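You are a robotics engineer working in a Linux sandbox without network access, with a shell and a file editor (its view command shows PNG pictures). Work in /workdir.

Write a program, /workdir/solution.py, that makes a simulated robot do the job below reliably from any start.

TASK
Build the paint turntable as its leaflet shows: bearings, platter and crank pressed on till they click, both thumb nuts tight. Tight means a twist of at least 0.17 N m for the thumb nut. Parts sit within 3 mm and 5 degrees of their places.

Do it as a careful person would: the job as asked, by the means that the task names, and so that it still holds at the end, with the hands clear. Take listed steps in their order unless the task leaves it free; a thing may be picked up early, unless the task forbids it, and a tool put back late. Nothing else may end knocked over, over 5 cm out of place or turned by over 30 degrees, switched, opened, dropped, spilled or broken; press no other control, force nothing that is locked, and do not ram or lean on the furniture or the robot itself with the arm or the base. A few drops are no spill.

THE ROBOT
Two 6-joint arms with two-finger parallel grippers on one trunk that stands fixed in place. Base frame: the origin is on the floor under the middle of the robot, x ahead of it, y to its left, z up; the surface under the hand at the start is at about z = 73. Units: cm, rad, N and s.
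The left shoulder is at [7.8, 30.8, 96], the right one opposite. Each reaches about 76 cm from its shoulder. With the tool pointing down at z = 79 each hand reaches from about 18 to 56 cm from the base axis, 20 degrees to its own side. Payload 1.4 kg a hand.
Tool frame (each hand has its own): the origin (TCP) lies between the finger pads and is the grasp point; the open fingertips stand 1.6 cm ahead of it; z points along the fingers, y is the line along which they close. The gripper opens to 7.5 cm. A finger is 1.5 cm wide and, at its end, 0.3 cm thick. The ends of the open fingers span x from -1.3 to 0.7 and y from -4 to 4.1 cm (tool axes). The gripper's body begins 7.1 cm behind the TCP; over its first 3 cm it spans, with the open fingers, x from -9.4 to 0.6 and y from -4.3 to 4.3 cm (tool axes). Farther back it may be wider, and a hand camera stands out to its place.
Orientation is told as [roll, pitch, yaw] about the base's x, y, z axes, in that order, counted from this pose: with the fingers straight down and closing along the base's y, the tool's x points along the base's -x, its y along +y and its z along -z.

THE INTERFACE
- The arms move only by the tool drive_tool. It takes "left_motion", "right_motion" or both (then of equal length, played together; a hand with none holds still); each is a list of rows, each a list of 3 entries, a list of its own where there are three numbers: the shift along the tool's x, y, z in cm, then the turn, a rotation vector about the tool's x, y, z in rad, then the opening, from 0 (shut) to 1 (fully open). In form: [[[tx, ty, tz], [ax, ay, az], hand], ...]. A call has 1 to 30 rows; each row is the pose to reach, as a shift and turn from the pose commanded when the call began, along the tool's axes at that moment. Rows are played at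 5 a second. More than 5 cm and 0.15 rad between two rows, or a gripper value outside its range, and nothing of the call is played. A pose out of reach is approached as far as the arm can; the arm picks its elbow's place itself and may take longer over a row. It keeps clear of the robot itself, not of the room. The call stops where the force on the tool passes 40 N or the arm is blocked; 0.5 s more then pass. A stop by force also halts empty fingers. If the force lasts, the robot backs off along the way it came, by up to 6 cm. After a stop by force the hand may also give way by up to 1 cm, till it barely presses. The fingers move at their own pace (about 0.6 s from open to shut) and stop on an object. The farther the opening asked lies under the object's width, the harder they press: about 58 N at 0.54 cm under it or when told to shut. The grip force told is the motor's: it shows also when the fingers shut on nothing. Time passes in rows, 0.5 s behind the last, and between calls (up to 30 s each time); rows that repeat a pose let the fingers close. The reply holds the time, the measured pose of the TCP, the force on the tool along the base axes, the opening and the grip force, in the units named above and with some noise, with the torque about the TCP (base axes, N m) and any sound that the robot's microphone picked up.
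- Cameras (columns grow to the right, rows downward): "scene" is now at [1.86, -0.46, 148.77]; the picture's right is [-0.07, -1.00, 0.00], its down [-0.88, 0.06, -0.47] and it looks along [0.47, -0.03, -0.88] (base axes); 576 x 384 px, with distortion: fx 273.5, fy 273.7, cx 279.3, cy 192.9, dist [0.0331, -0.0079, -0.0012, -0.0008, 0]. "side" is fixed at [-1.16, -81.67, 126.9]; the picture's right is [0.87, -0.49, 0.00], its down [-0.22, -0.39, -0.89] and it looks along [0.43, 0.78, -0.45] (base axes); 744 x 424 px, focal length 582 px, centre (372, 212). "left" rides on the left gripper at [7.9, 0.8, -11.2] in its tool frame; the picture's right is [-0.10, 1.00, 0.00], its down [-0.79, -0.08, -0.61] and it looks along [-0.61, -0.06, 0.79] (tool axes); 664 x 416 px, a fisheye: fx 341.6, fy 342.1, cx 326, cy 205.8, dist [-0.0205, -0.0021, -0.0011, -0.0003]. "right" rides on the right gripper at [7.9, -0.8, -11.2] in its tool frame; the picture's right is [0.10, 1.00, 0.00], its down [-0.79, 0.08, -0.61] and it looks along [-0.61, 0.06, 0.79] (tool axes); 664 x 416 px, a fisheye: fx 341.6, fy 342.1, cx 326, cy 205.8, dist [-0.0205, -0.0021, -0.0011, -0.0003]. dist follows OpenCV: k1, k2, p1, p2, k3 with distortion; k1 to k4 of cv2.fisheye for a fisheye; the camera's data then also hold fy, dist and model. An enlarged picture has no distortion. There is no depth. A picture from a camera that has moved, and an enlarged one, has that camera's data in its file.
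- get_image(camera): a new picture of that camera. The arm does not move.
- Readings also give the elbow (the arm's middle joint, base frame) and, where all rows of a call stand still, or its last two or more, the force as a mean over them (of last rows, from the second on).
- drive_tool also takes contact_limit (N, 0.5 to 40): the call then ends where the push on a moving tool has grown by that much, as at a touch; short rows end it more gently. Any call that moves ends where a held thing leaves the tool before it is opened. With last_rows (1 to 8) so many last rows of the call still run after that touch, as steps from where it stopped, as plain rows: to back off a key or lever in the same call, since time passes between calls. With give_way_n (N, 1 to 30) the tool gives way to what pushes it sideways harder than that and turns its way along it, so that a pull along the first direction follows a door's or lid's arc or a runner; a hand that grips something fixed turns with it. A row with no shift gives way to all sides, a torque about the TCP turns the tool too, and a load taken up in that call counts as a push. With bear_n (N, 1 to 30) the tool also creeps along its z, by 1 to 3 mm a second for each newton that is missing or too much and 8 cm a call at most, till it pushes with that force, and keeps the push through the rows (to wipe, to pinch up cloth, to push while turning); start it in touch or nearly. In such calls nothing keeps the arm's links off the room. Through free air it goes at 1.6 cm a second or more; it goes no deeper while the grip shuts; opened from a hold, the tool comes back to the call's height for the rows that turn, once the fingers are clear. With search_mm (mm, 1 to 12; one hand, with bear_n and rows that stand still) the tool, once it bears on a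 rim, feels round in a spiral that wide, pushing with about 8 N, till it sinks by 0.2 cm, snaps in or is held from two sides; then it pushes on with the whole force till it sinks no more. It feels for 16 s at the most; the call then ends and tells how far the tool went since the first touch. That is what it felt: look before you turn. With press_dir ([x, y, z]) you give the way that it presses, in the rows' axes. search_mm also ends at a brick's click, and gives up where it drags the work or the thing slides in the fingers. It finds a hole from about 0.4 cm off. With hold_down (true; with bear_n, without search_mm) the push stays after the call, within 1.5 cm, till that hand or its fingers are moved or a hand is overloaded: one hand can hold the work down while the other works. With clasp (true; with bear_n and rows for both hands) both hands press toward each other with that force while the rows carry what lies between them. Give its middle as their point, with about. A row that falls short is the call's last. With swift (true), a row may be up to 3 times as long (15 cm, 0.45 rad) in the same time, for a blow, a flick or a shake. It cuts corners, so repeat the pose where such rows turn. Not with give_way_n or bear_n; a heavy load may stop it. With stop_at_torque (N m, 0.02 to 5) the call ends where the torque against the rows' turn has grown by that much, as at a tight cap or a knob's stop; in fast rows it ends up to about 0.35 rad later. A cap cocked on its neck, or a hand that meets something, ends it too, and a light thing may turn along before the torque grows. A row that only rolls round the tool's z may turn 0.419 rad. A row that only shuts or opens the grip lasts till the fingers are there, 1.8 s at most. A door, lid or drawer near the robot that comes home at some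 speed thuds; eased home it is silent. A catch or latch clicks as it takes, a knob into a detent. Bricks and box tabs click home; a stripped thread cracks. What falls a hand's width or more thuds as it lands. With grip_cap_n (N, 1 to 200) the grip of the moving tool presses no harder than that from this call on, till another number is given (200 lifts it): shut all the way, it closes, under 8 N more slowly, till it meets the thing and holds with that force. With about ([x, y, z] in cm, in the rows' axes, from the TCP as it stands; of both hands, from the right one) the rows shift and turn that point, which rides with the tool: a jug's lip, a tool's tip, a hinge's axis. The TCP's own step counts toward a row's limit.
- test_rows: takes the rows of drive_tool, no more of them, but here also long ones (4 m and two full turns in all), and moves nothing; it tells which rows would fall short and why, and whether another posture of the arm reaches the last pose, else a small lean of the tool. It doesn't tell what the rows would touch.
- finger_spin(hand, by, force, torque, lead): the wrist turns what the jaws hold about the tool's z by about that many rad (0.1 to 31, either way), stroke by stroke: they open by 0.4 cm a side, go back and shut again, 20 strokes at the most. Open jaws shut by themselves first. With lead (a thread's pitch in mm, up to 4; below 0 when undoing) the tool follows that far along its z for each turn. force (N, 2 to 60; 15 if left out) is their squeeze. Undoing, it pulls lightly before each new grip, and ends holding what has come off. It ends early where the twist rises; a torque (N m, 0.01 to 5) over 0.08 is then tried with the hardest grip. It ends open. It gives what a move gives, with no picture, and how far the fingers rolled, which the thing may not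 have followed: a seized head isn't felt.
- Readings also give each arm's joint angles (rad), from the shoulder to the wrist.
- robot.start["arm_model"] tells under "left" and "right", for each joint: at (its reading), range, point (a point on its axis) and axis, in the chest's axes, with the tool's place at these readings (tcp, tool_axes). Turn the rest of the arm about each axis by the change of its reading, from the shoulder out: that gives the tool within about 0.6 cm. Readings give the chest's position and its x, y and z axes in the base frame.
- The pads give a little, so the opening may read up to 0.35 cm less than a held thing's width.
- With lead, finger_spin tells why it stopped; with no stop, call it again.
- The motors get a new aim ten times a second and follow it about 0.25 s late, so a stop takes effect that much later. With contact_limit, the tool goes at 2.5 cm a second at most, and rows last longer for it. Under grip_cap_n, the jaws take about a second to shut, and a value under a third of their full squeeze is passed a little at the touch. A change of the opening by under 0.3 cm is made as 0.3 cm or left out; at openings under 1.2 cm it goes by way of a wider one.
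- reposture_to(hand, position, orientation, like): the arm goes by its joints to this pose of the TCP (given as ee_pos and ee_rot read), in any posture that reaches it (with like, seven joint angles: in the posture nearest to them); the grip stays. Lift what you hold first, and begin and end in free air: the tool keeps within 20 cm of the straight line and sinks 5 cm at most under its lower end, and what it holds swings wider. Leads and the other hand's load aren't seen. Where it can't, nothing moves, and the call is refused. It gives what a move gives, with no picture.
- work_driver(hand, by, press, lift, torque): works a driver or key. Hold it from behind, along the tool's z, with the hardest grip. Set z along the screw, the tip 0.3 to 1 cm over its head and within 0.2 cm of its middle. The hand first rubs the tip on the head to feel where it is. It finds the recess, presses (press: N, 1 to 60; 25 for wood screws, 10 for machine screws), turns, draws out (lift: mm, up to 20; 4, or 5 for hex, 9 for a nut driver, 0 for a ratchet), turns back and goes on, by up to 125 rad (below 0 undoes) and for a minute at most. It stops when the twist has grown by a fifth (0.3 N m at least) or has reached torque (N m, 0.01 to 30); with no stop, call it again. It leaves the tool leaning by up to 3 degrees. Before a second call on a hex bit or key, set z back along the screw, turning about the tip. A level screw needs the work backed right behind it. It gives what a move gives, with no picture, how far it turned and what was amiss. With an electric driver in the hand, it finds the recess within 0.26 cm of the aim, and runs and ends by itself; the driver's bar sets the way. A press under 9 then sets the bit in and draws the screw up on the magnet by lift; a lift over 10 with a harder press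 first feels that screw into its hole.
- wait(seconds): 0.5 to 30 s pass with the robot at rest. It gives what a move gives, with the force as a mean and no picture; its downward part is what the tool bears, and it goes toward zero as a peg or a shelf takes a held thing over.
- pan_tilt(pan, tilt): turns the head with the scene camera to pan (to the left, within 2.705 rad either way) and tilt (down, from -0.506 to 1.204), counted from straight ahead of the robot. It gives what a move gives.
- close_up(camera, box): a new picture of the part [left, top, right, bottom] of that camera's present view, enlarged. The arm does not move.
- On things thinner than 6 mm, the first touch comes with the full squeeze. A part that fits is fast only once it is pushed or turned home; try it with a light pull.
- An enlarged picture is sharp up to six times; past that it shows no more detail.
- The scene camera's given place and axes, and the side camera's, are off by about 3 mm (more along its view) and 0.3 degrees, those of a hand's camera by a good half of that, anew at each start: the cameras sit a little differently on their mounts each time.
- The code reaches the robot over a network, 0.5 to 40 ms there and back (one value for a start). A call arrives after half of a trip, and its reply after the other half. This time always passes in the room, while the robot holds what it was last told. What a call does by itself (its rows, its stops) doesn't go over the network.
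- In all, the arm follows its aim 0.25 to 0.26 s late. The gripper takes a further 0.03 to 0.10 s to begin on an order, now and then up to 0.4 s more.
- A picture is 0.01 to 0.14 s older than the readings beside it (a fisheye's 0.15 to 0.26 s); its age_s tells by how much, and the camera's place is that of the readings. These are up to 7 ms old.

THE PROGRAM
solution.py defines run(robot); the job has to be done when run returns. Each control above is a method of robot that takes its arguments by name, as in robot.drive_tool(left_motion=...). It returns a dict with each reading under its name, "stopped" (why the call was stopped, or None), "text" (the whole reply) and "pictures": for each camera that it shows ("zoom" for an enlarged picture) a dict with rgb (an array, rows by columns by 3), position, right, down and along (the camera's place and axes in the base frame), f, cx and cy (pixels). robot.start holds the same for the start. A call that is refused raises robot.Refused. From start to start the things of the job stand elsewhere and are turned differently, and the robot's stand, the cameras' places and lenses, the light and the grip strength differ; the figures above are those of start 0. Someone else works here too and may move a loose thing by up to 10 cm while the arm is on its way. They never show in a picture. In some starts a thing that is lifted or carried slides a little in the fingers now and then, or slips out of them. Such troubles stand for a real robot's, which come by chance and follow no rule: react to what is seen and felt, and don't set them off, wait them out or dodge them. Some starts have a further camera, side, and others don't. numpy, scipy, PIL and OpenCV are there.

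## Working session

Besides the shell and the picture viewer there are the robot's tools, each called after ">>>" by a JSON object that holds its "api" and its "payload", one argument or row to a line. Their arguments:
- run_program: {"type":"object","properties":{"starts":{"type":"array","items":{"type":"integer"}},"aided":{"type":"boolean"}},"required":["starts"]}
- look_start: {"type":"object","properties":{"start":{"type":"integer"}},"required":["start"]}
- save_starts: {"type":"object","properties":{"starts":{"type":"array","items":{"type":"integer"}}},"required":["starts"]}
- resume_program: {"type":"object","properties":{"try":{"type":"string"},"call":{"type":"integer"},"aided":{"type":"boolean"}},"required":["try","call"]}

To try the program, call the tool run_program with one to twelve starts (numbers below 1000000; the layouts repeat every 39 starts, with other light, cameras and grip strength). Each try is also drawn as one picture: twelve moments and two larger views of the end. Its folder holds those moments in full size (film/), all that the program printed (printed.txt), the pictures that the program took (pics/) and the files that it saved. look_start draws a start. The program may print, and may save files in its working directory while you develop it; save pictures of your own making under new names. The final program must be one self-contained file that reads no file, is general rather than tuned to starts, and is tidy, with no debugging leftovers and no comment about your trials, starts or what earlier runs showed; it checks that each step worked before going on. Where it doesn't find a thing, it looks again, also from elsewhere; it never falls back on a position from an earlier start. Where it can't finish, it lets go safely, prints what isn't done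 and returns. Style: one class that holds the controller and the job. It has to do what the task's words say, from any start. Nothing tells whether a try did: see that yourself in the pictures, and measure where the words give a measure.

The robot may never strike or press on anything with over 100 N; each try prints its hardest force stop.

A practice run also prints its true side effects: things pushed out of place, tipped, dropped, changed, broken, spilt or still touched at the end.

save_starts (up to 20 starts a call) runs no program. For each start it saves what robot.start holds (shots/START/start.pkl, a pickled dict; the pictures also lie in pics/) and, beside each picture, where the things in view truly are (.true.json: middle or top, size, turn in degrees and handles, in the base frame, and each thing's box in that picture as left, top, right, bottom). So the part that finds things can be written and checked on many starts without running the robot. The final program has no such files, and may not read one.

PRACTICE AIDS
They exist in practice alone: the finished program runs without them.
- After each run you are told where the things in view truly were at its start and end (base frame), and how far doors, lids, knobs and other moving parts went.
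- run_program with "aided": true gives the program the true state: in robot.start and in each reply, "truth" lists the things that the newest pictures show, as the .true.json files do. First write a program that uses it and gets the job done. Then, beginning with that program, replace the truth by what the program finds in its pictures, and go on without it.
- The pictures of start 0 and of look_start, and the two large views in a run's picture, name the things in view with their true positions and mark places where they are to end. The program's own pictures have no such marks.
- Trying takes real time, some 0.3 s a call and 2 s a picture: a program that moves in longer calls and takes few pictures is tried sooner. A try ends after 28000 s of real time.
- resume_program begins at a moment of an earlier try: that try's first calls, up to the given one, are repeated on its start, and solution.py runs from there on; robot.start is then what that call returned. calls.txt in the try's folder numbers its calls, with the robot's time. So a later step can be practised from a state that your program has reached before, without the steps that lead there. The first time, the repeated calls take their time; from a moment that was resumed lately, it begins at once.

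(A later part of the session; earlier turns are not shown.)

```bash
cd /workdir && cat src/10_* src/20_* src/25_*
```

```text
"""Builds the paint turntable: bearings, gears, sleeves, cover, thumb nuts, platter and crank.

Units are cm, rad, N and s. A pose is a 4 x 4 matrix; a shape is a list of convex pieces, each an array of corners.
"""
from types import SimpleNamespace

import cv2
import numpy as np
from scipy.optimize import least_squares
from scipy.spatial import ConvexHull
from scipy.spatial.transform import Rotation

DEG = np.pi / 180
TABLE = 73.0
UP = np.array([0.0, 0.0, 1.0])
FULL_GRIP = 200
JOINTS = [0, 1, 3, 4, 5, 6]
PARK = np.array([-1.35, 0.05, 1.8, 1.15, np.pi / 2, 0])
STIFFNESS = np.array([8000, 8000, 8000, 1000, 1000, 1000.0])
inv = np.linalg.inv
norm = np.linalg.norm


# ---------------------------------------------------------------- poses

def pose(shift=(0, 0, 0), turn=(0, 0, 0)):
    """The pose with this origin and this rotation vector."""
    result = np.eye(4)
    result[:3, :3] = cv2.Rodrigues(np.asarray(turn, float))[0]
    result[:3, 3] = shift
    return result


def spin(angle):
    return pose(turn=(0, 0, angle))


def lifted(place, height):
    return pose((0, 0, height)) @ place


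def twist(place):
    """Origin and rotation vector of a pose, as six numbers."""
    return np.r_[place[:3, 3], Rotation.from_matrix(place[:3, :3]).as_rotvec()]


def apply(place, points):
    return np.asarray(points, float) @ place[:3, :3].T + place[:3, 3]


def carried(places, points):
    """The same points in each of an array of poses."""
    places = places.astype(np.float32)
    return points.astype(np.float32) @ places[:, :3, :3].transpose(0, 2, 1) + places[:, None, :3, 3]


def heading(place):
    return np.arctan2(place[1, 0], place[0, 0])


def lean(place):
    """The angle between a pose's z axis and the vertical."""
    return np.arccos(np.clip(place[2, 2], -1, 1))


def wrap(angle, period=2 * np.pi):
    return (angle + period / 2) % period - period / 2


def level(place):
    """A pose set upright where it is."""
    return pose(place[:3, 3]) @ spin(heading(place))


def swung(place):
    """A pose with the same origin and z axis, but not turned about that axis."""
    axis = np.cross(UP, place[:3, 2]) + [1e-12, 0, 0]
    return pose(place[:3, 3], axis / norm(axis) * lean(place))


def between(first, last, count):
    """Poses along the straight line and the shortest turn from one pose to another."""
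    shift, turn = last[:3, 3] - first[:3, 3], twist(inv(first) @ last)[3:]
    return np.array([pose(share * shift) @ first @ pose(turn=share * turn) for share in np.linspace(0, 1, count)])


def tool_pose(point, yaw, tilt):
    """Fingers down, then tipped forward by tilt about their closing line, then turned by yaw."""
    return pose(point) @ spin(yaw) @ pose(turn=(0, np.pi - tilt, 0))


# ---------------------------------------------------------------- the arms' kinematics

def forward(arm, angles):
    """Tool poses and Jacobians for one set of joint angles or an array of them."""
    angles = np.asarray(angles, float)
    link = np.broadcast_to(pose(arm.origin), angles.shape[:-1] + (4, 4))
    axes, points = [], []
    for joint in range(6):
        axes.append(link[..., :3, :3] @ arm.axes[joint])
        points.append(link[..., :3, :3] @ arm.points[joint] + link[..., :3, 3])
        angle = (angles[..., joint] - arm.zero[joint])[..., None, None]
        screw = arm.screws[joint]
        link = link @ (np.eye(4) + np.sin(angle) * screw + (1 - np.cos(angle)) * (screw @ screw))
    tool = link @ arm.tool
    axes, points = np.stack(axes, -1), np.stack(points, -1)
    return tool, np.concatenate([np.cross(axes, tool[..., :3, 3:] - points, axis=-2), axes], -2)


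def solve_joints(arm, tools, guess=None, offset=0):
    """Joint readings for an array of tool poses, and how far each set stays inside the joints' ranges.

    offset is what the true angles exceed the readings by.
    """
    tools = np.asarray(tools).reshape(-1, 4, 4)
    if guess is None:
        wrist = tools[:, :3, 3] - 24 * tools[:, :3, 2] - arm.points[0]
        bearing = np.arctan2(wrist[:, 1], wrist[:, 0])
        yaw = np.arctan2(-tools[:, 0, 1], tools[:, 1, 1])
        angles = np.tile([0, 0.7, 1.7, 0.6, np.pi / 2, 0], (len(tools), 1))
        angles[:, 0] = bearing * arm.axes[0, 2]
        angles[:, 5] = wrap(yaw - bearing) * -arm.axes[0, 2]
    else:
        angles = np.broadcast_to(guess, (len(tools), 6)).copy()
    for _ in range(25):
        now, jacobian = forward(arm, angles + offset)
        turn = Rotation.from_matrix(tools[:, :3, :3] @ now[:, :3, :3].transpose(0, 2, 1)).as_rotvec()
        error = np.c_[tools[:, :3, 3] - now[:, :3, 3], turn]
        if np.abs(error).max() < 1e-5:
            break
        step = np.linalg.solve(jacobian, error[..., None])[..., 0]
        angles += step / np.maximum(1, np.abs(step).max(1, keepdims=True) / 0.35)
        angles[:, 2] = np.maximum(angles[:, 2], 0.3)
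    room = np.minimum(angles - arm.limits[:, 0], arm.limits[:, 1] - angles).min(1)
    return angles, np.where(np.abs(error).max(1) < 1e-3, room, -1)


def make_arm(name, start):
    """The kinematic model and the controller's state of one arm."""
    model, chest = start['arm_model'][name], np.array(start['chest position'])
    axes = np.array(model['axis'])[JOINTS]
    axes /= norm(axes, axis=1, keepdims=True)
    points = np.array(model['point'])[JOINTS] + chest
    screws = np.zeros((6, 4, 4))
    screws[:, :3, :3] = np.cross(np.eye(3), axes[:, None])
    screws[:, :3, 3] = np.cross(points, axes)
    tool = pose(np.array(model['tcp']) + chest, Rotation.from_matrix(np.array(model['tool_axes']).T).as_rotvec())
    limits = np.array(model['range'])[JOINTS]
    limits[2, 0] = 0.42
    zero = np.array(model['at'])[JOINTS]
    return SimpleNamespace(name=name, axes=axes, points=points, screws=screws, tool=tool, limits=limits, zero=zero,
                           read=zero.copy(), aim=zero.copy(), origin=np.zeros(3), offset=np.zeros(6), sag=np.zeros(6),
                           friction=np.array([0.42, 1.35, 0.9, 0.7, 0.7, 0.6]) * DEG,
                           breakaway=np.array([0.8, 2.0, 1.4, 1.15, 1.15, 0.9]) * DEG,
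                           opening=7.5, width=7.5, squeeze=FULL_GRIP, mount=None, held=None, grip=None, span=None)


def joint_offsets(arm, seen, prior):
    """The offsets that make (readings, pose in the tool's frame) of a level thing agree, and that thing's pose."""
    def placed(values):
        return pose(values[6:9]) @ prior @ spin(values[9])

    def misses(values):
        views = [twist(inv(placed(values)) @ forward(arm, read + values[:6])[0] @ local) for read, local in seen]
        return np.r_[(np.array(views) / [0.2, 0.2, 0.2, 0.012, 0.007, 0.007]).ravel(),
                     values / ([2.5 * DEG] * 6 + [0.4, 0.4, 0.25, 0.008])]

    values = least_squares(misses, np.r_[arm.offset, 0, 0, 0, 0]).x
    return values[:6], placed(values)
# ---------------------------------------------------------------- shapes

def ring(radius, z, x=0.0, corners=40):
    angles = np.arange(corners) * 2 * np.pi / corners
    return np.c_[x + radius * np.cos(angles), radius * np.sin(angles), np.full(corners, float(z))]


def turned(*profile, x=0.0, corners=40):
    """A convex solid of revolution from (radius, height) pairs."""
    return np.vstack([ring(radius, z, x, corners) for radius, z in profile])


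def block(xs, ys, zs):
    return np.array([[x, y, z] for x in xs for y in ys for z in zs], float)


def skin(pieces, spacing):
    """Points spread over the faces of convex pieces."""
    points = []
    for piece in pieces:
        for triangle in piece[ConvexHull(piece).simplices]:
            count = int(norm(triangle - np.roll(triangle, 1, 0), axis=1).max() / spacing) + 1
            shares = np.array([[i, j, count - i - j] for i in range(count + 1) for j in range(count + 1 - i)])
            points.append(shares @ triangle / count)
    points = np.vstack(pieces + points)
    return points[np.unique(np.round(points / spacing), axis=0, return_index=True)[1]]


def patch(pieces, tone, behind=(), within=()):
    """An area of one colour: its pieces, the tone that is higher inside than outside, pieces that may hide it,
    and openings through which alone it is seen."""
    return SimpleNamespace(pieces=pieces, tone=tone, behind=list(behind), within=list(within))


BLUE, GREEN, YELLOW = np.array([-1, 0, 1.0]), np.array([-0.5, 1, -0.5]), np.array([0.5, 0.5, -1])
RED, DARK, PALE, ANY = np.array([1, -1.0, 0]), np.full(3, -0.25), np.array([-0.9, 0.1, 1.1]), np.zeros(3)

FINGER = [np.array([[x, y, z] for x, ys, z in corners for y in ys]) for corners in (
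    [(0.62, (0, 0.28), 1.6), (-0.52, (0, 0.28), 1.6), (0.63, (0, 0.77), -1.13), (-2.96, (0.07, 0.55), -1.13)],
    [(0.63, (0, 0.77), -1.13), (-2.96, (0.07, 0.55), -1.13), (0.64, (0.19, 2.42), -5.1), (-5, (0.14, 2.2), -5.1)])]
FINGER_WEB = [np.array([[x, y, z] for x, ys, z in corners for y in ys]) for corners in (
    [(-0.58, (0, 0.28), 1.6), (-2.7, (0.1, 0.5), -0.3), (-5, (0.2, 1.0), -2.3), (-5, (0.2, 2.2), -5.1)],
    [(-5, (0.2, 1.0), -2.3), (-9.9, (0.2, 2.0), -4.1), (-9.9, (0.2, 2.4), -7), (0.6, (0.2, 2.4), -7),
     (0.6, (0.2, 2.4), -5.1)])]
PALM = [block((-10, 0.7), (-4.3, 4.3), (-8.6, -5.9)), turned((3.1, -8.6), (4.2, -28), x=-4.4, corners=12)]
CAMERA = [block((7.3, 10.3), (-2.2, 2.2), (-13.8, -10.8)), block((-1, 8), (-1.3, 1.3), (-12.9, -12))]
PLATFORM_EDGE = np.array([15.2, 89.3])
PAD = np.array([0.1, 0, 1.15])
FINGER_SKIN = np.vstack([skin(FINGER[:1], 0.5), skin(FINGER[1:] + FINGER_WEB, 1.2)])
BODY_SKIN = skin(PALM + CAMERA, 2.0)


def fingers(width):
    return [(piece + [0, width / 2, 0]) * [1, side, 1] for piece in FINGER for side in (1, -1)]


def hand_points(width):
    finger = FINGER_SKIN + [0, width / 2, 0]
    return np.vstack([finger, finger * [1, -1, 1], BODY_SKIN])


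# ---------------------------------------------------------------- the kit; each part's origin is the middle of its foot

def gear_pieces(teeth, hexagon):
    pitch = teeth / 10
    tooth = np.array([[pitch + x, side * y, z] for side in (1, -1) for x, y, zs in (
        (-0.28, 0.12, (1.135, 2.02)), (-0.02, 0.133, (1.135, 2.02)), (0.18, 0.043, (1.135, 2.02)),
        (0.095, 0.015, (0.985, 2.17)), (-0.28, 0.025, (0.985, 2.17))) for z in zs])
    pieces = [turned((0.39, 0), (0.49, 0.1), (0.49, 1)), turned((pitch - 0.24, 0.985), (pitch - 0.24, 2.17))]
    if hexagon:
        pieces += [turned((0.59, 2.17), (0.59, 3.35)), turned((0.58, 3.35), (0.58, 4.41), (0.36, 4.68), corners=6)]
    else:
        pieces += [turned((0.59, 2.17), (0.59, 3.15), (0.42, 3.37))]
    return pieces + [apply(spin(2 * np.pi * k / teeth), tooth) for k in range(teeth)]


def kind(name, pieces, patches, spot, colour, least, period=0.0, bulk=None):
    """A sort of part.

    spot is the length, width and height of the area that shows it up, colour its ranges of yellow, red and dark
    against the table, least the lowest score of a fit that counts as a find, and period the turn after which it
    looks the same (0 if it is round).
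    """
    corners = np.vstack(pieces)
    return SimpleNamespace(name=name, pieces=pieces, patches=patches, spot=spot, colour=np.array(colour), least=least,
                           period=period, bulk=bulk or pieces, corners=corners, height=corners[:, 2].max(),
                           middle=(corners.min(0) + corners.max(0)) / 2)


def gear_kind(name, teeth, hexagon, tone, colour):
    pieces = gear_pieces(teeth, hexagon)
    bulk = [turned((teeth / 10 + 0.2, 1), (teeth / 10 + 0.2, 2.17)), turned((0.6, 0), (0.6, 4.68 if hexagon else 3.37))]
    return kind(name, pieces, [patch(pieces, tone)], (teeth / 5, teeth / 5, 1.6), colour, 0.36, 2 * np.pi / teeth, bulk)


POCKETS, STUDS = (-4.265, 0.39, 3.83), (-9.48, 9.48)
GREY, BRASS = [(-0.5, -0.15), (-0.2, 0), (-0.6, 0.15)], [(0.2, 3), (-0.1, 0.32), (-0.5, 1.2)]
PLATE = [block((-11.25, 11.25), (-3, 3), (-1.6, 0))]
POSTS = [turned((0.285, 0), (0.285, 3.82), (0.185, 3.92), x=x, corners=16) for x in STUDS]
BASE = kind('base', PLATE + POSTS,
            [patch([PLATE[0][1::2]], PALE, POSTS), patch([ring(1.42, 0, x) for x in POCKETS], ANY, POSTS), patch(POSTS, ANY)],
            (22.5, 6, 1.6), GREY, 0.25, 2 * np.pi)
RACE = [turned((1.23, 0), (1.3, 0.07), (1.3, 0.73), (1.23, 0.8))]
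BEARING = kind('bearing', RACE, [patch([ring(1.112, 0.8)], RED), patch([ring(0.727, 0.8)], -RED), patch(RACE, ANY)],
               (2.3, 2.3, 0.8), [(-0.3, 0.6), (0.2, 2), (-0.3, 1)], 0.3)
GEARS = [gear_kind('blue gear', 26, True, BLUE, [(-3, -0.6), (-2, -0.2), (-0.2, 2)]),
         gear_kind('yellow gear', 20, False, YELLOW, [(0.35, 3), (-0.15, 0.2), (-0.5, 1.2)]),
         gear_kind('green gear', 14, True, GREEN, [(-0.45, 1.2), (-3, -0.4), (0, 2)])]
TUBE = [turned((0.74, 0), (0.79, 0.05), (0.79, 1.95), (0.74, 2))]
SLEEVE = kind('sleeve', TUBE, [patch(TUBE, DARK)], (1.8, 1.8, 1.2), [(-0.7, 0.9), (-0.3, 0.16), (0.45, 3)], 0.42)
PANE = [block((-10.65, 10.65), (-1.59, 1.59), (0, 0.8))]
BORES = [[ring(0.645, z, x) for x in POCKETS] + [ring(0.34, z, x) for x in STUDS] for z in (0.19, 0.66)]
COVER = kind('cover', PANE, [patch(PANE, BLUE), patch(BORES[0], -BLUE, within=BORES[1]), patch(BORES[1], -BLUE, within=BORES[0])],
             (21.3, 3.4, 1.8), [(-0.6, -0.15), (-0.4, -0.15), (-0.4, 0.4)], 0.25, 2 * np.pi)
KNOB = [turned((1.12, 0.34), (1.2, 0.42), (1.2, 1.32), (1.12, 1.4)), turned((0.74, 0), (0.74, 0.34))]
NUT = kind('thumb nut', KNOB, [patch(KNOB, YELLOW), patch([ring(0.41, 1.4)], ANY)], (2.5, 2.5, 0.9), BRASS, 0.5)
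DISC = [turned((2.67, 1.2), (2.77, 1.3), (2.77, 2.0), (2.67, 2.1)), turned((1.1, 0), (1.1, 1.2))]
PLATTER = kind('platter', DISC, [patch(DISC, PALE), patch([ring(2.485, 2.1)], DARK), patch([ring(2.39, 2.1)], -DARK)],
               (5.6, 5.6, 1.8), GREY, 0.24)
LEVER = [turned((0.94, 0), (1, 0.06), (1, 1.54), (0.94, 1.6)),
         np.vstack([block((0.5, 3.46), (-0.58, 0.58), (0, 0.8)), block((0.5, 3.46), (-0.64, 0.64), (0.06, 0.74))])]
HANDLE = [turned((0.63, 0.8), (0.63, 2.82), (0.45, 3), x=2.8)]
CRANK = kind('crank', LEVER + HANDLE, [patch(LEVER, RED, HANDLE), patch(HANDLE, DARK, LEVER)], (4, 4, 1),
             [(-0.2, 1.3), (0.5, 3), (0, 2)], 0.55, 2 * np.pi)
KIT = [BASE, COVER, *GEARS, PLATTER, CRANK, BEARING, BEARING, BEARING, SLEEVE, SLEEVE, NUT, NUT]

# How each part is gripped: the lowest height for the fingertips, the width between the pads, the places along the
# part's x, the headings of the hand (all for a round grip), and the lean from which the part still settles on its foot.
for kinds, floor, width, places, headings, settles in (
        ([BEARING], 0.22, 2.6, [0], None, 45), (GEARS, 2.4, 1.18, [0], None, 45), ([SLEEVE], 0.7, 1.58, [0], None, 22),
        ([COVER], 0.05, 3.2, [0, -2, 2, -4, 4], [0, np.pi], 30), ([NUT], 0.45, 2.4, [0], None, 28),
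        ([PLATTER], 1.1, 5.54, [0], None, 25), ([CRANK], 0.35, 4.46, [1.23], [np.pi / 2, -np.pi / 2], 27)):
    for each in kinds:
        each.hold = SimpleNamespace(floor=floor, width=width, places=places, headings=headings, settles=settles * DEG)

# The leaflet: each part with its place along the base, and the heights of its foot when seated and at first touch.
LEAFLET = ([(BEARING, x, -0.5, -0.07) for x in POCKETS] + [(gear, x, -0.5, 0.22) for gear, x in zip(GEARS, POCKETS)]
           + [(SLEEVE, x, 0, 3.8) for x in STUDS] + [(COVER, 0, 2, 3.95)] + [(NUT, x, 2.8, 3.9) for x in STUDS]
           + [(PLATTER, POCKETS[0], 2.95, 4.1), (CRANK, POCKETS[2], 2.95, 4.1)])
HEXAGON_END = [turned((0.55, 3.3), (0.55, 4.41), (0.33, 4.68), corners=16)]
SHAFT_ENDS = [patch(HEXAGON_END, BLUE), patch([ring(0.59, 3.2)], YELLOW), patch(HEXAGON_END, GREEN)]
COVER_REST = [block((-8, 8), (-2.8, 2.8), (-1.2, 0.3))]
```

```bash
cd /workdir && cat src/30_* src/35_*
```

```text
# ---------------------------------------------------------------- fitting a shape to a picture

def make_view(picture, camera):
    """An enlarged (undistorted) picture with the pose of its camera."""
    return SimpleNamespace(image=cv2.GaussianBlur(picture['rgb'].astype(np.float32), (0, 0), 0.7), camera=camera,
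                           f=float(picture['f']), centre=np.array([picture['cx'], picture['cy']], float))


def camera_of(picture):
    axes = np.array([picture['right'], picture['down'], picture['along']]).T
    return pose(picture['position'], Rotation.from_matrix(axes).as_rotvec())


def shrunk(view, factor):
    if factor > 0.8:
        return view
    image = cv2.resize(view.image, None, fx=factor, fy=factor, interpolation=cv2.INTER_AREA)
    return SimpleNamespace(image=image, camera=view.camera, f=view.f * factor, centre=(view.centre + 0.5) * factor - 0.5)


def window(view, points, margin):
    """The part of a view that shows these points and so many cm around them."""
    points = apply(inv(view.camera), points)
    flat, size = pixels(view, points), np.array(view.image.shape[1::-1])
    pad = margin * view.f / max(np.median(points[:, 2]), 5) + 16
    low = np.clip(flat.min(0) - pad, 0, size - 32).astype(int)
    high = np.clip(flat.max(0) + pad, low + 32, size).astype(int)
    return SimpleNamespace(image=view.image[low[1]:high[1], low[0]:high[0]], camera=view.camera, f=view.f,
                           centre=view.centre - low)


def pixels(view, points):
    """Where points given in the camera's frame appear."""
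    return view.centre + view.f * points[..., :2] / np.maximum(points[..., 2:], 0.5)


def ray_to_level(view, pixel, height):
    """The point at this height that appears at this pixel."""
    ray = view.camera[:3, :3] @ np.r_[(pixel - view.centre) / view.f, 1]
    return view.camera[:3, 3] + ray * (height - view.camera[2, 3]) / ray[2]


def tone_of(colours, tone):
    """A weighted sum of the colours' logarithms; its steps do not depend on colour cast or exposure."""
    return np.log(colours + 12) @ np.asarray(tone, np.float32)


def sample(image, places):
    places = places.astype(np.float32)
    return cv2.remap(image, places[..., 0], places[..., 1], cv2.INTER_LINEAR, borderMode=cv2.BORDER_REPLICATE)


def paint(view, place, pieces, mask=None):
    """Draws pieces into a mask. Returns it with the corners of each piece's outline, in the camera's frame."""
    if mask is None:
        mask = np.zeros(view.image.shape[:2], np.uint8)
    to_camera, loops = inv(view.camera) @ place, []
    for piece in pieces:
        corners = apply(to_camera, piece)
        flat = pixels(view, corners).astype(np.float32)
        order = cv2.convexHull(flat, returnPoints=False)[:, 0]
        cv2.fillConvexPoly(mask, np.round(flat[order] * 16).astype(np.int32), 1, cv2.LINE_8, 4)
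        loops.append(corners[order])
    return mask, loops


def outline(view, place, patches, hidden=None):
    """Points on the visible borders of a thing's patches: camera-frame points, outward normals and tones."""
    height, width = view.image.shape[:2]
    found = []
    for patch in patches:
        mask, loops = paint(view, place, patch.pieces)
        begin, end = np.vstack(loops), np.vstack([np.roll(loop, -1, 0) for loop in loops])
        length = np.r_[0, np.cumsum(norm(end - begin, axis=1))]
        step = max(2.5 * np.median(begin[:, 2]) / view.f, length[-1] / (150 + 40 * len(loops)))
        along = np.arange(step / 2, length[-1], step)
        side = np.searchsorted(length, along) - 1
        share = (along - length[side]) / (length[side + 1] - length[side])
        points = begin[side] + share[:, None] * (end - begin)[side]
        flat = pixels(view, points)
        tangent = pixels(view, points + 1e-3 * (end - begin)[side]) - flat
        normal = tangent[:, ::-1] * [1, -1] / (norm(tangent, axis=1, keepdims=True) + 1e-12)
        keep = (flat > 3).all(1) & (flat < [width - 4, height - 4]).all(1) & (points[:, 2] > 2)
        points, flat, normal = points[keep], flat[keep], normal[keep]
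        cover = paint(view, place, patch.behind, None if hidden is None else hidden.copy())[0]
        outer, inner = (np.round(flat + shift * normal).astype(int)[:, ::-1].T for shift in (2, -2))
        keep = (mask[tuple(outer)] | cover[tuple(outer)] | cover[tuple(inner)]) == 0
        if patch.within:
            keep &= paint(view, place, patch.within)[0][tuple(inner)] > 0
        found.append(np.c_[points, normal, np.tile(patch.tone, (len(points), 1))][keep])
    found = np.vstack(found)
    return found[:, :3], found[:, 3:5], found[:, 5:]


def find_edges(view, flat, normal, tones, reach):
    """For each border point, the offset along its normal of the best edge and that edge's strength (0 to 1)."""
    offsets = np.arange(-reach - 2, reach + 2.01, 0.5)
    colours = sample(view.image, flat[:, None] + offsets[:, None] * normal[:, None])
    tone = np.einsum('ijk,ik->ij', np.log(colours + 12), tones)
    slope = norm(colours[:, 2:-4] - colours[:, 4:-2], axis=2) + norm(colours[:, 1:-5] - colours[:, 5:-1], axis=2)
    drop = np.maximum(tone[:, :-6] - tone[:, 6:], 0)
    drop = np.where(tones.any(1)[:, None], drop, slope / 250)
    strength = drop / (drop + 0.12) * slope / (slope + 12)
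    offsets = offsets[3:-3]
    peak = (slope[:, 1:-1] >= slope[:, :-2]) & (slope[:, 1:-1] > slope[:, 2:])
    best = np.argmax(peak * (strength * np.exp(-0.5 * (offsets / reach) ** 2))[:, 1:-1], 1) + 1
    rows = np.arange(len(flat))
    before, top, after = (slope[rows, best + k] for k in (-1, 0, 1))
    fine = np.clip(0.5 * (before - after) / np.minimum(before - 2 * top + after, -1e-6), -1, 1)
    return offsets[best] + 0.5 * fine, strength[rows, best] * peak[rows, best - 1]


def refine(view, place, patches, prior, spread, hidden=None, reaches=(5, 3, 2, 2)):
    """Moves a pose until the outline lies on the picture's edges, weighed against a prior pose.

    spread holds the prior's standard deviations along and about its own axes.
    Returns the pose, the share of the outline that edges bear out, and the number of border points seen.
    """
    score, count = 0.0, 0
    for reach in reaches:
        points, normal, tones = outline(view, place, patches, hidden)
        if len(points) < 12:
            return place, 0.0, 0
        offset, strength = find_edges(view, pixels(view, points), normal, tones, reach)
        goal = (pixels(view, points) * normal).sum(1) + offset
        local = apply(inv(place) @ view.camera, points)
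        for _ in range(4):
            to_camera = inv(view.camera) @ place
            points = apply(to_camera, local)
            miss = goal - (pixels(view, points) * normal).sum(1)
            pull = np.c_[normal, -(normal * points[:, :2]).sum(1) / points[:, 2]] * (view.f / points[:, 2:])
            pull = pull @ to_camera[:3, :3]
            jacobian = np.c_[pull, np.cross(local, pull)]
            weight = strength / (1 + (miss / (0.3 * reach)) ** 2) / (0.4 * reach ** 2)
            stiffness = 1 / np.asarray(spread) ** 2
            step = np.linalg.solve(jacobian.T @ (jacobian * weight[:, None]) + np.diag(stiffness),
                                   jacobian.T @ (weight * miss) - stiffness * twist(inv(prior) @ place))
            place = place @ pose(step[:3], step[3:])
        score, count = float(np.mean(strength * np.exp(-0.5 * (miss / 0.9) ** 2))), len(points)
    return place, score, count


def slide(view, place, patches, reach, hidden=None):
    """The shift across the line of sight, up to reach, that puts the outline best on the picture's edges."""
    points, normal, tones = outline(view, place, patches, hidden)
    if len(points) < 12:
        return place, 0.0
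    depth = np.median(points[:, 2])
    span = int(reach * view.f / depth) + 1
    flat = np.round(pixels(view, points)).astype(int)
    low, high = flat.min(0), flat.max(0) + 1
    pad = span + 3
    around = cv2.copyMakeBorder(view.image, pad, pad, pad, pad, cv2.BORDER_REPLICATE)
    around = cv2.GaussianBlur(around[low[1]:high[1] + 2 * pad, low[0]:high[0] + 2 * pad], (0, 0), 0.9)
    total = np.zeros((2 * span + 1, 2 * span + 1), np.float32)
    for tone in np.unique(tones[tones.any(1)], axis=0):
        shade = tone_of(around, tone)
        field = np.dstack([cv2.Sobel(shade, -1, 1, 0), cv2.Sobel(shade, -1, 0, 1)])[3:-3, 3:-3]
        field /= norm(field, axis=2, keepdims=True) + 0.25
        template = np.zeros((high[1] - low[1], high[0] - low[0], 2), np.float32)
        chosen = (tones == tone).all(1)
        np.add.at(template, tuple((flat[chosen] - low)[:, ::-1].T), -normal[chosen])
        total += cv2.matchTemplate(field, template, cv2.TM_CCORR) / len(points)
    shifts = np.arange(-span, span + 1)
    total *= 1 - 0.15 * (shifts ** 2 + shifts[:, None] ** 2) / span ** 2
    _, score, _, best = cv2.minMaxLoc(total)
    shift = view.camera[:3, :3] @ np.r_[(np.array(best) - span) * depth / view.f, 0]
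    return pose(shift) @ place, score


def seen_aside(view, place, shifted):
    """A pose swung about the camera till it appears where the shifted one does."""
    first, second = (each[:3, 3] - view.camera[:3, 3] for each in (place, shifted))
    swing = pose(view.camera[:3, 3], np.cross(first / norm(first), second / norm(second)))
    return swing @ pose(-view.camera[:3, 3]) @ place


def fit(view, guesses, patches, reach, spread, blockers=()):
    """The best fit of a thing among guesses that may be off by reach. blockers are (pose, pieces) in the way."""
    depth = apply(inv(view.camera), guesses[0][:3, 3])[2]
    corners = np.vstack([piece for patch in patches for piece in patch.pieces])
    view = window(view, np.vstack([apply(guess, corners) for guess in guesses]), reach + 0.3)
    levels = [shrunk(view, depth / view.f / size) for size in (0.07, 0.03)] + [view]
    masks = []
    for each in levels:
        mask = np.zeros(each.image.shape[:2], np.uint8)
        for place, pieces in blockers:
            paint(each, place, pieces, mask)
        margin = 2 * int(0.08 * each.f / depth + 1) + 1
        masks.append(cv2.dilate(mask, np.ones((margin, margin), np.uint8)))
    slid = sorted(((*slide(levels[0], guess, patches, reach, masks[0]), guess) for guess in guesses),
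                  key=lambda entry: -entry[1])
    starts = [(place, guess, (4, 2.5, 2)) for place, _, guess in slid[:4]]
    if norm(np.ptp(corners, axis=0)) * max(spread[3:]) > 0.9:
        starts += [(start, guess, reaches) for place, guess, _ in starts for start in (place, seen_aside(view, guess, place))
                   for reaches in ((8, 6, 4, 3, 2), (14, 11, 8, 6, 4, 3, 2))]
    rough = [(*refine(levels[0], place, patches, guess, spread, masks[0], reaches), guess) for place, guess, reaches in starts]
    place, score, count, guess = max(rough, key=lambda entry: entry[1])
    for k in (1, 2):
        if levels[k] is not levels[k - 1] and levels[k].f > levels[k - 1].f:
            place, score, count = refine(levels[k], place, patches, guess, spread, masks[k], (3, 2, 2))
    return SimpleNamespace(place=place, score=score, count=count)


def mosaic(pictures):
    """Joins enlarged pictures from one resting camera into one view."""
    f = float(np.mean([picture['f'] for picture in pictures]))
    sizes = [np.array(picture['rgb'].shape[1::-1]) for picture in pictures]
    centres = [np.array([picture['cx'], picture['cy']]) for picture in pictures]
    low = np.min([-centre * f / picture['f'] for centre, picture in zip(centres, pictures)], 0)
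    high = np.max([(size - centre) * f / picture['f'] for size, centre, picture in zip(sizes, centres, pictures)], 0)
    size = tuple(int(extent) for extent in high - low)
    total = np.zeros(size[::-1] + (4,), np.float32)
    for centre, picture in zip(centres, pictures):
        rows, columns = (np.minimum(np.arange(n), np.arange(n)[::-1]) for n in picture['rgb'].shape[:2])
        weight = np.outer(rows, columns)[..., None].astype(np.float32)
        scale = f / picture['f']
        total += cv2.warpAffine(np.dstack([picture['rgb'] * weight, weight]), np.c_[scale * np.eye(2), -low - scale * centre], size)
    joined = {'rgb': total[..., :3] / np.maximum(total[..., 3:], 1e-3), 'f': f, 'cx': -low[0], 'cy': -low[1]}
    return make_view(joined, camera_of(pictures[0]))



# ---------------------------------------------------------------- finding the kit on the table

CELL, GRID_ORIGIN, GRID_SHAPE = 0.25, np.array([5.0, -75.0]), (340, 520)
GRID = np.dstack(np.meshgrid(*map(np.arange, GRID_SHAPE), indexing='ij')) * CELL + GRID_ORIGIN


def disc(radius):
    return cv2.getStructuringElement(cv2.MORPH_ELLIPSE, (2 * round(radius) + 1,) * 2)


def morphed(mask, operation, radius):
    """A grid mask eroded, dilated, opened or closed by a radius in cm."""
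    return cv2.morphologyEx(mask.astype(np.uint8), operation, disc(radius / CELL)) > 0


def areas_over(mask, area):
    """The connected areas of a grid mask that are larger than area, with their holes filled."""
    loops = cv2.findContours(mask.astype(np.uint8), cv2.RETR_EXTERNAL, cv2.CHAIN_APPROX_SIMPLE)[0]
    large = [loop for loop in loops if cv2.contourArea(loop) * CELL ** 2 > area]
    return cv2.drawContours(np.zeros(GRID_SHAPE, np.uint8), large, -1, 1, -1) > 0


def from_above(view, image, height):
    """An image as it would appear on the grid if all that it shows lay so high above the table; 0 outside it."""
    points = apply(inv(view.camera), np.dstack([GRID, np.full(GRID_SHAPE, TABLE + height)]))
    return cv2.remap(image, pixels(view, points).astype(np.float32), None, cv2.INTER_LINEAR)


def against_table(view):
    """How much more yellow, red and dark than the table each pixel is."""
    tones = tone_of(view.image, np.array([YELLOW, RED, DARK]).T)
    above = from_above(view, tones, 0)
    near = (np.abs(GRID - [50, -15]) < [18, 25]).all(2) & above.any(2)
    return tones - np.median(above[near], axis=0)


def coloured(tones, kind):
    return ((tones > kind.colour[:, 0]) & (tones < kind.colour[:, 1])).all(-1)


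def spots(view, tones, kind, allowed, count):
    """The places that stand out most in a part's colour and size, each with the heading of its length."""
    length, width, height = kind.spot
    leading = np.abs(kind.colour.mean(1)).argmax()
    strength = from_above(view, np.sqrt(np.abs(tones[..., leading])) * coloured(tones, kind), height)
    span = np.arange(-int(length / CELL * 0.5 + 6), int(length / CELL * 0.5 + 6) + 1) * CELL
    x, y = np.meshgrid(span, span, indexing='ij')
    headings, responses = np.arange(0, np.pi, 4 * DEG if length > width else np.pi), []
    for angle in headings:
        along, across = x * np.cos(angle) + y * np.sin(angle), y * np.cos(angle) - x * np.sin(angle)
        beyond = np.maximum(np.abs(along) - length / 2, np.abs(across) - width / 2) if length > width \
            else np.hypot(x, y) - width / 2
        inner, outer = beyond < 0, (beyond > 0.2) & (beyond < 1.2)
        responses.append(cv2.filter2D(strength, -1, inner / inner.sum() - outer / outer.sum()))
    response, found = np.max(responses, 0) * allowed, []
    while len(found) < count and response.max() > 0.06:
        cell = np.unravel_index(response.argmax(), GRID_SHAPE)
        found.append((np.r_[GRID[cell], TABLE + height], headings[np.argmax([each[cell] for each in responses])]))
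        response[norm(GRID - GRID[cell], axis=2) < max(0.6 * length, 2)] = 0
    return found


def attitudes(kind, length):
    """Ways in which a part may rest, in groups from likely to unlikely."""
    def around(count, tip, rolls=(0,)):
        return [spin(2 * np.pi * k / count) @ pose(turn=(tip * DEG, 0, 0)) @ spin(roll)
                for k in range(count) for roll in rolls]

    if kind in (BASE, COVER):
        return [[spin(length), spin(length + np.pi)]]
    if kind is CRANK:
        return [around(24, 90, (-0.12, np.pi + 0.12)) + around(24, 0), around(24, 180) + around(24, 135, (np.pi / 2,))]
    if kind in GEARS:
        rolls = (0, kind.period / 2)
        return [around(1, 0, np.arange(3) * kind.period / 3) + around(10, 24, rolls),
                [turn for tip in (41, 90, 113, 138) for turn in around(16, tip, rolls)]]
    return [around(1, 0), around(1, 180) + around(12, 90) + around(8, 25)]


def cell_of(points):
    """The grid's row and column under each point."""
    cells = np.clip(np.round((points[..., :2] - GRID_ORIGIN) / CELL).astype(int), 0, np.array(GRID_SHAPE) - 1)
    return cells[..., 0], cells[..., 1]


def floor_under(view, point, ground):
    """The level on which a thing stands that would be at this point if it stood on the table."""
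    pixel = pixels(view, apply(inv(view.camera), point))
    rises = [rise for rise in np.arange(0.2, 8, 0.2) if ground[cell_of(ray_to_level(view, pixel, point[2] + rise))] > rise - 0.1]
    return TABLE + max(rises, default=0)


def resting(view, kind, turn, point, floor):
    """The pose with this turn that stands on the floor and has its middle in line with point."""
    corners = apply(turn, kind.corners - kind.middle)
    middle = ray_to_level(view, pixels(view, apply(inv(view.camera), point)), floor - corners[:, 2].min())
    return pose(middle) @ turn @ pose(-kind.middle)


def sighting(view, tones, kind, point, length, floor, blockers):
    """The best fit of a part near a point. Its score counts both the outline and the colour inside it."""
    best = None
    for turns in attitudes(kind, length):
        guesses = [resting(view, kind, turn, point, floor) for turn in turns]
        tip = 0.08 if kind in GEARS + [CRANK] else 0.02
        match = fit(view, guesses, kind.patches, 1.2, [0.8, 0.8, 0.8, tip, tip, 0.1], blockers)
        inside = paint(view, match.place, kind.patches[0].pieces)[0]
        if kind is BEARING:
            inside &= 1 - paint(view, match.place, kind.patches[1].pieces)[0]
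        for place, pieces in blockers:
            inside &= 1 - paint(view, place, pieces)[0]
        match.score *= min(1, coloured(tones[inside > 0], kind).sum() / (0.7 * inside.sum() + 20))
        if best is None or match.score > best.score + 0.05:
            best = match
        if best.score > 0.42 or best.score < 0.2 and kind not in GEARS:
            break
    best.place = resting(view, kind, pose(turn=twist(best.place)[3:]), apply(best.place, kind.middle), floor)
    return best


def find_kit(view, tones, wanted, known, ground, rest):
    """Fits for as many of the wanted parts as can be seen.

    known holds the (pose, pieces) of things to pass over, ground the heights of what a part may lie on, and rest
    the least height at which the cover lies.
    """
    pale = morphed(from_above(view, tones[..., 0], 0) < -0.15, cv2.MORPH_OPEN, 0.5)
    allowed = morphed(~areas_over(pale, 400), cv2.MORPH_DILATE, 1.5) & (np.abs(GRID - [46, -5]) < [31, 55]).all(2)
    found, known = [], list(known)
    for kind in wanted:
        hidden = np.zeros(tones.shape[:2], np.uint8)
        for place, pieces in known:
            paint(view, place, pieces, hidden)
        best = None
        for point, length in spots(view, tones * (1 - cv2.dilate(hidden, disc(2))[..., None]), kind, allowed, 6):
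            floor = max(floor_under(view, point, ground), TABLE + rest * (kind is COVER))
            match = sighting(view, tones, kind, point, length, floor, known)
            if match.score > (best.score if best else kind.least):
                best = match
            if best and best.score > kind.least + 0.08:
                break
        if best:
            found.append(SimpleNamespace(kind=kind, place=best.place, seat=None, score=best.score))
            known.append((best.place, kind.pieces))
    return found


def clutter_map(view, tones, known):
    """The height of all else on the table, as far as one view bounds it, and where the table is bare."""
    yellow, red, dark = np.moveaxis(cv2.GaussianBlur(tones, (0, 0), 1.5), 2, 0)
    parts = np.zeros(tones.shape[:2], np.uint8)
    for place, pieces in known:
        paint(view, place, pieces, parts)
    others = cv2.dilate(parts, disc(7)) == 0
    tall = ((yellow < -0.16) | (red > 0.3)) & others
    odd = tall | ((yellow + 2 * red > 0.24) | (dark > 0.7)) & others

    def at(mask, height):
        return from_above(view, mask.astype(np.float32), height) > 0.4

    bare = areas_over(at(~odd, 0), 1000) & at(~odd, 0)
    depth = np.cumsum(bare, 0) * CELL
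    standing = depth > 3
    for height in (0, 1.5):
        solid = morphed(morphed(at(odd, height) & (depth > 3), cv2.MORPH_OPEN, 0.25), cv2.MORPH_CLOSE, 0.75)
        solid |= at(~others, height) & morphed(solid, cv2.MORPH_CLOSE, 3.5)
        standing &= areas_over(solid, 5)
    heights = 1.7 * standing.astype(np.float32)
    for height in range(3, 11):
        standing &= at(tall, height)
        heights[standing] = height + 0.2
    wall = morphed(areas_over(at(tall, 0), 200) & (depth > 20), cv2.MORPH_OPEN, 2)
    heights[np.cumsum(wall, 0) > 0] = 30
    return heights, bare
```

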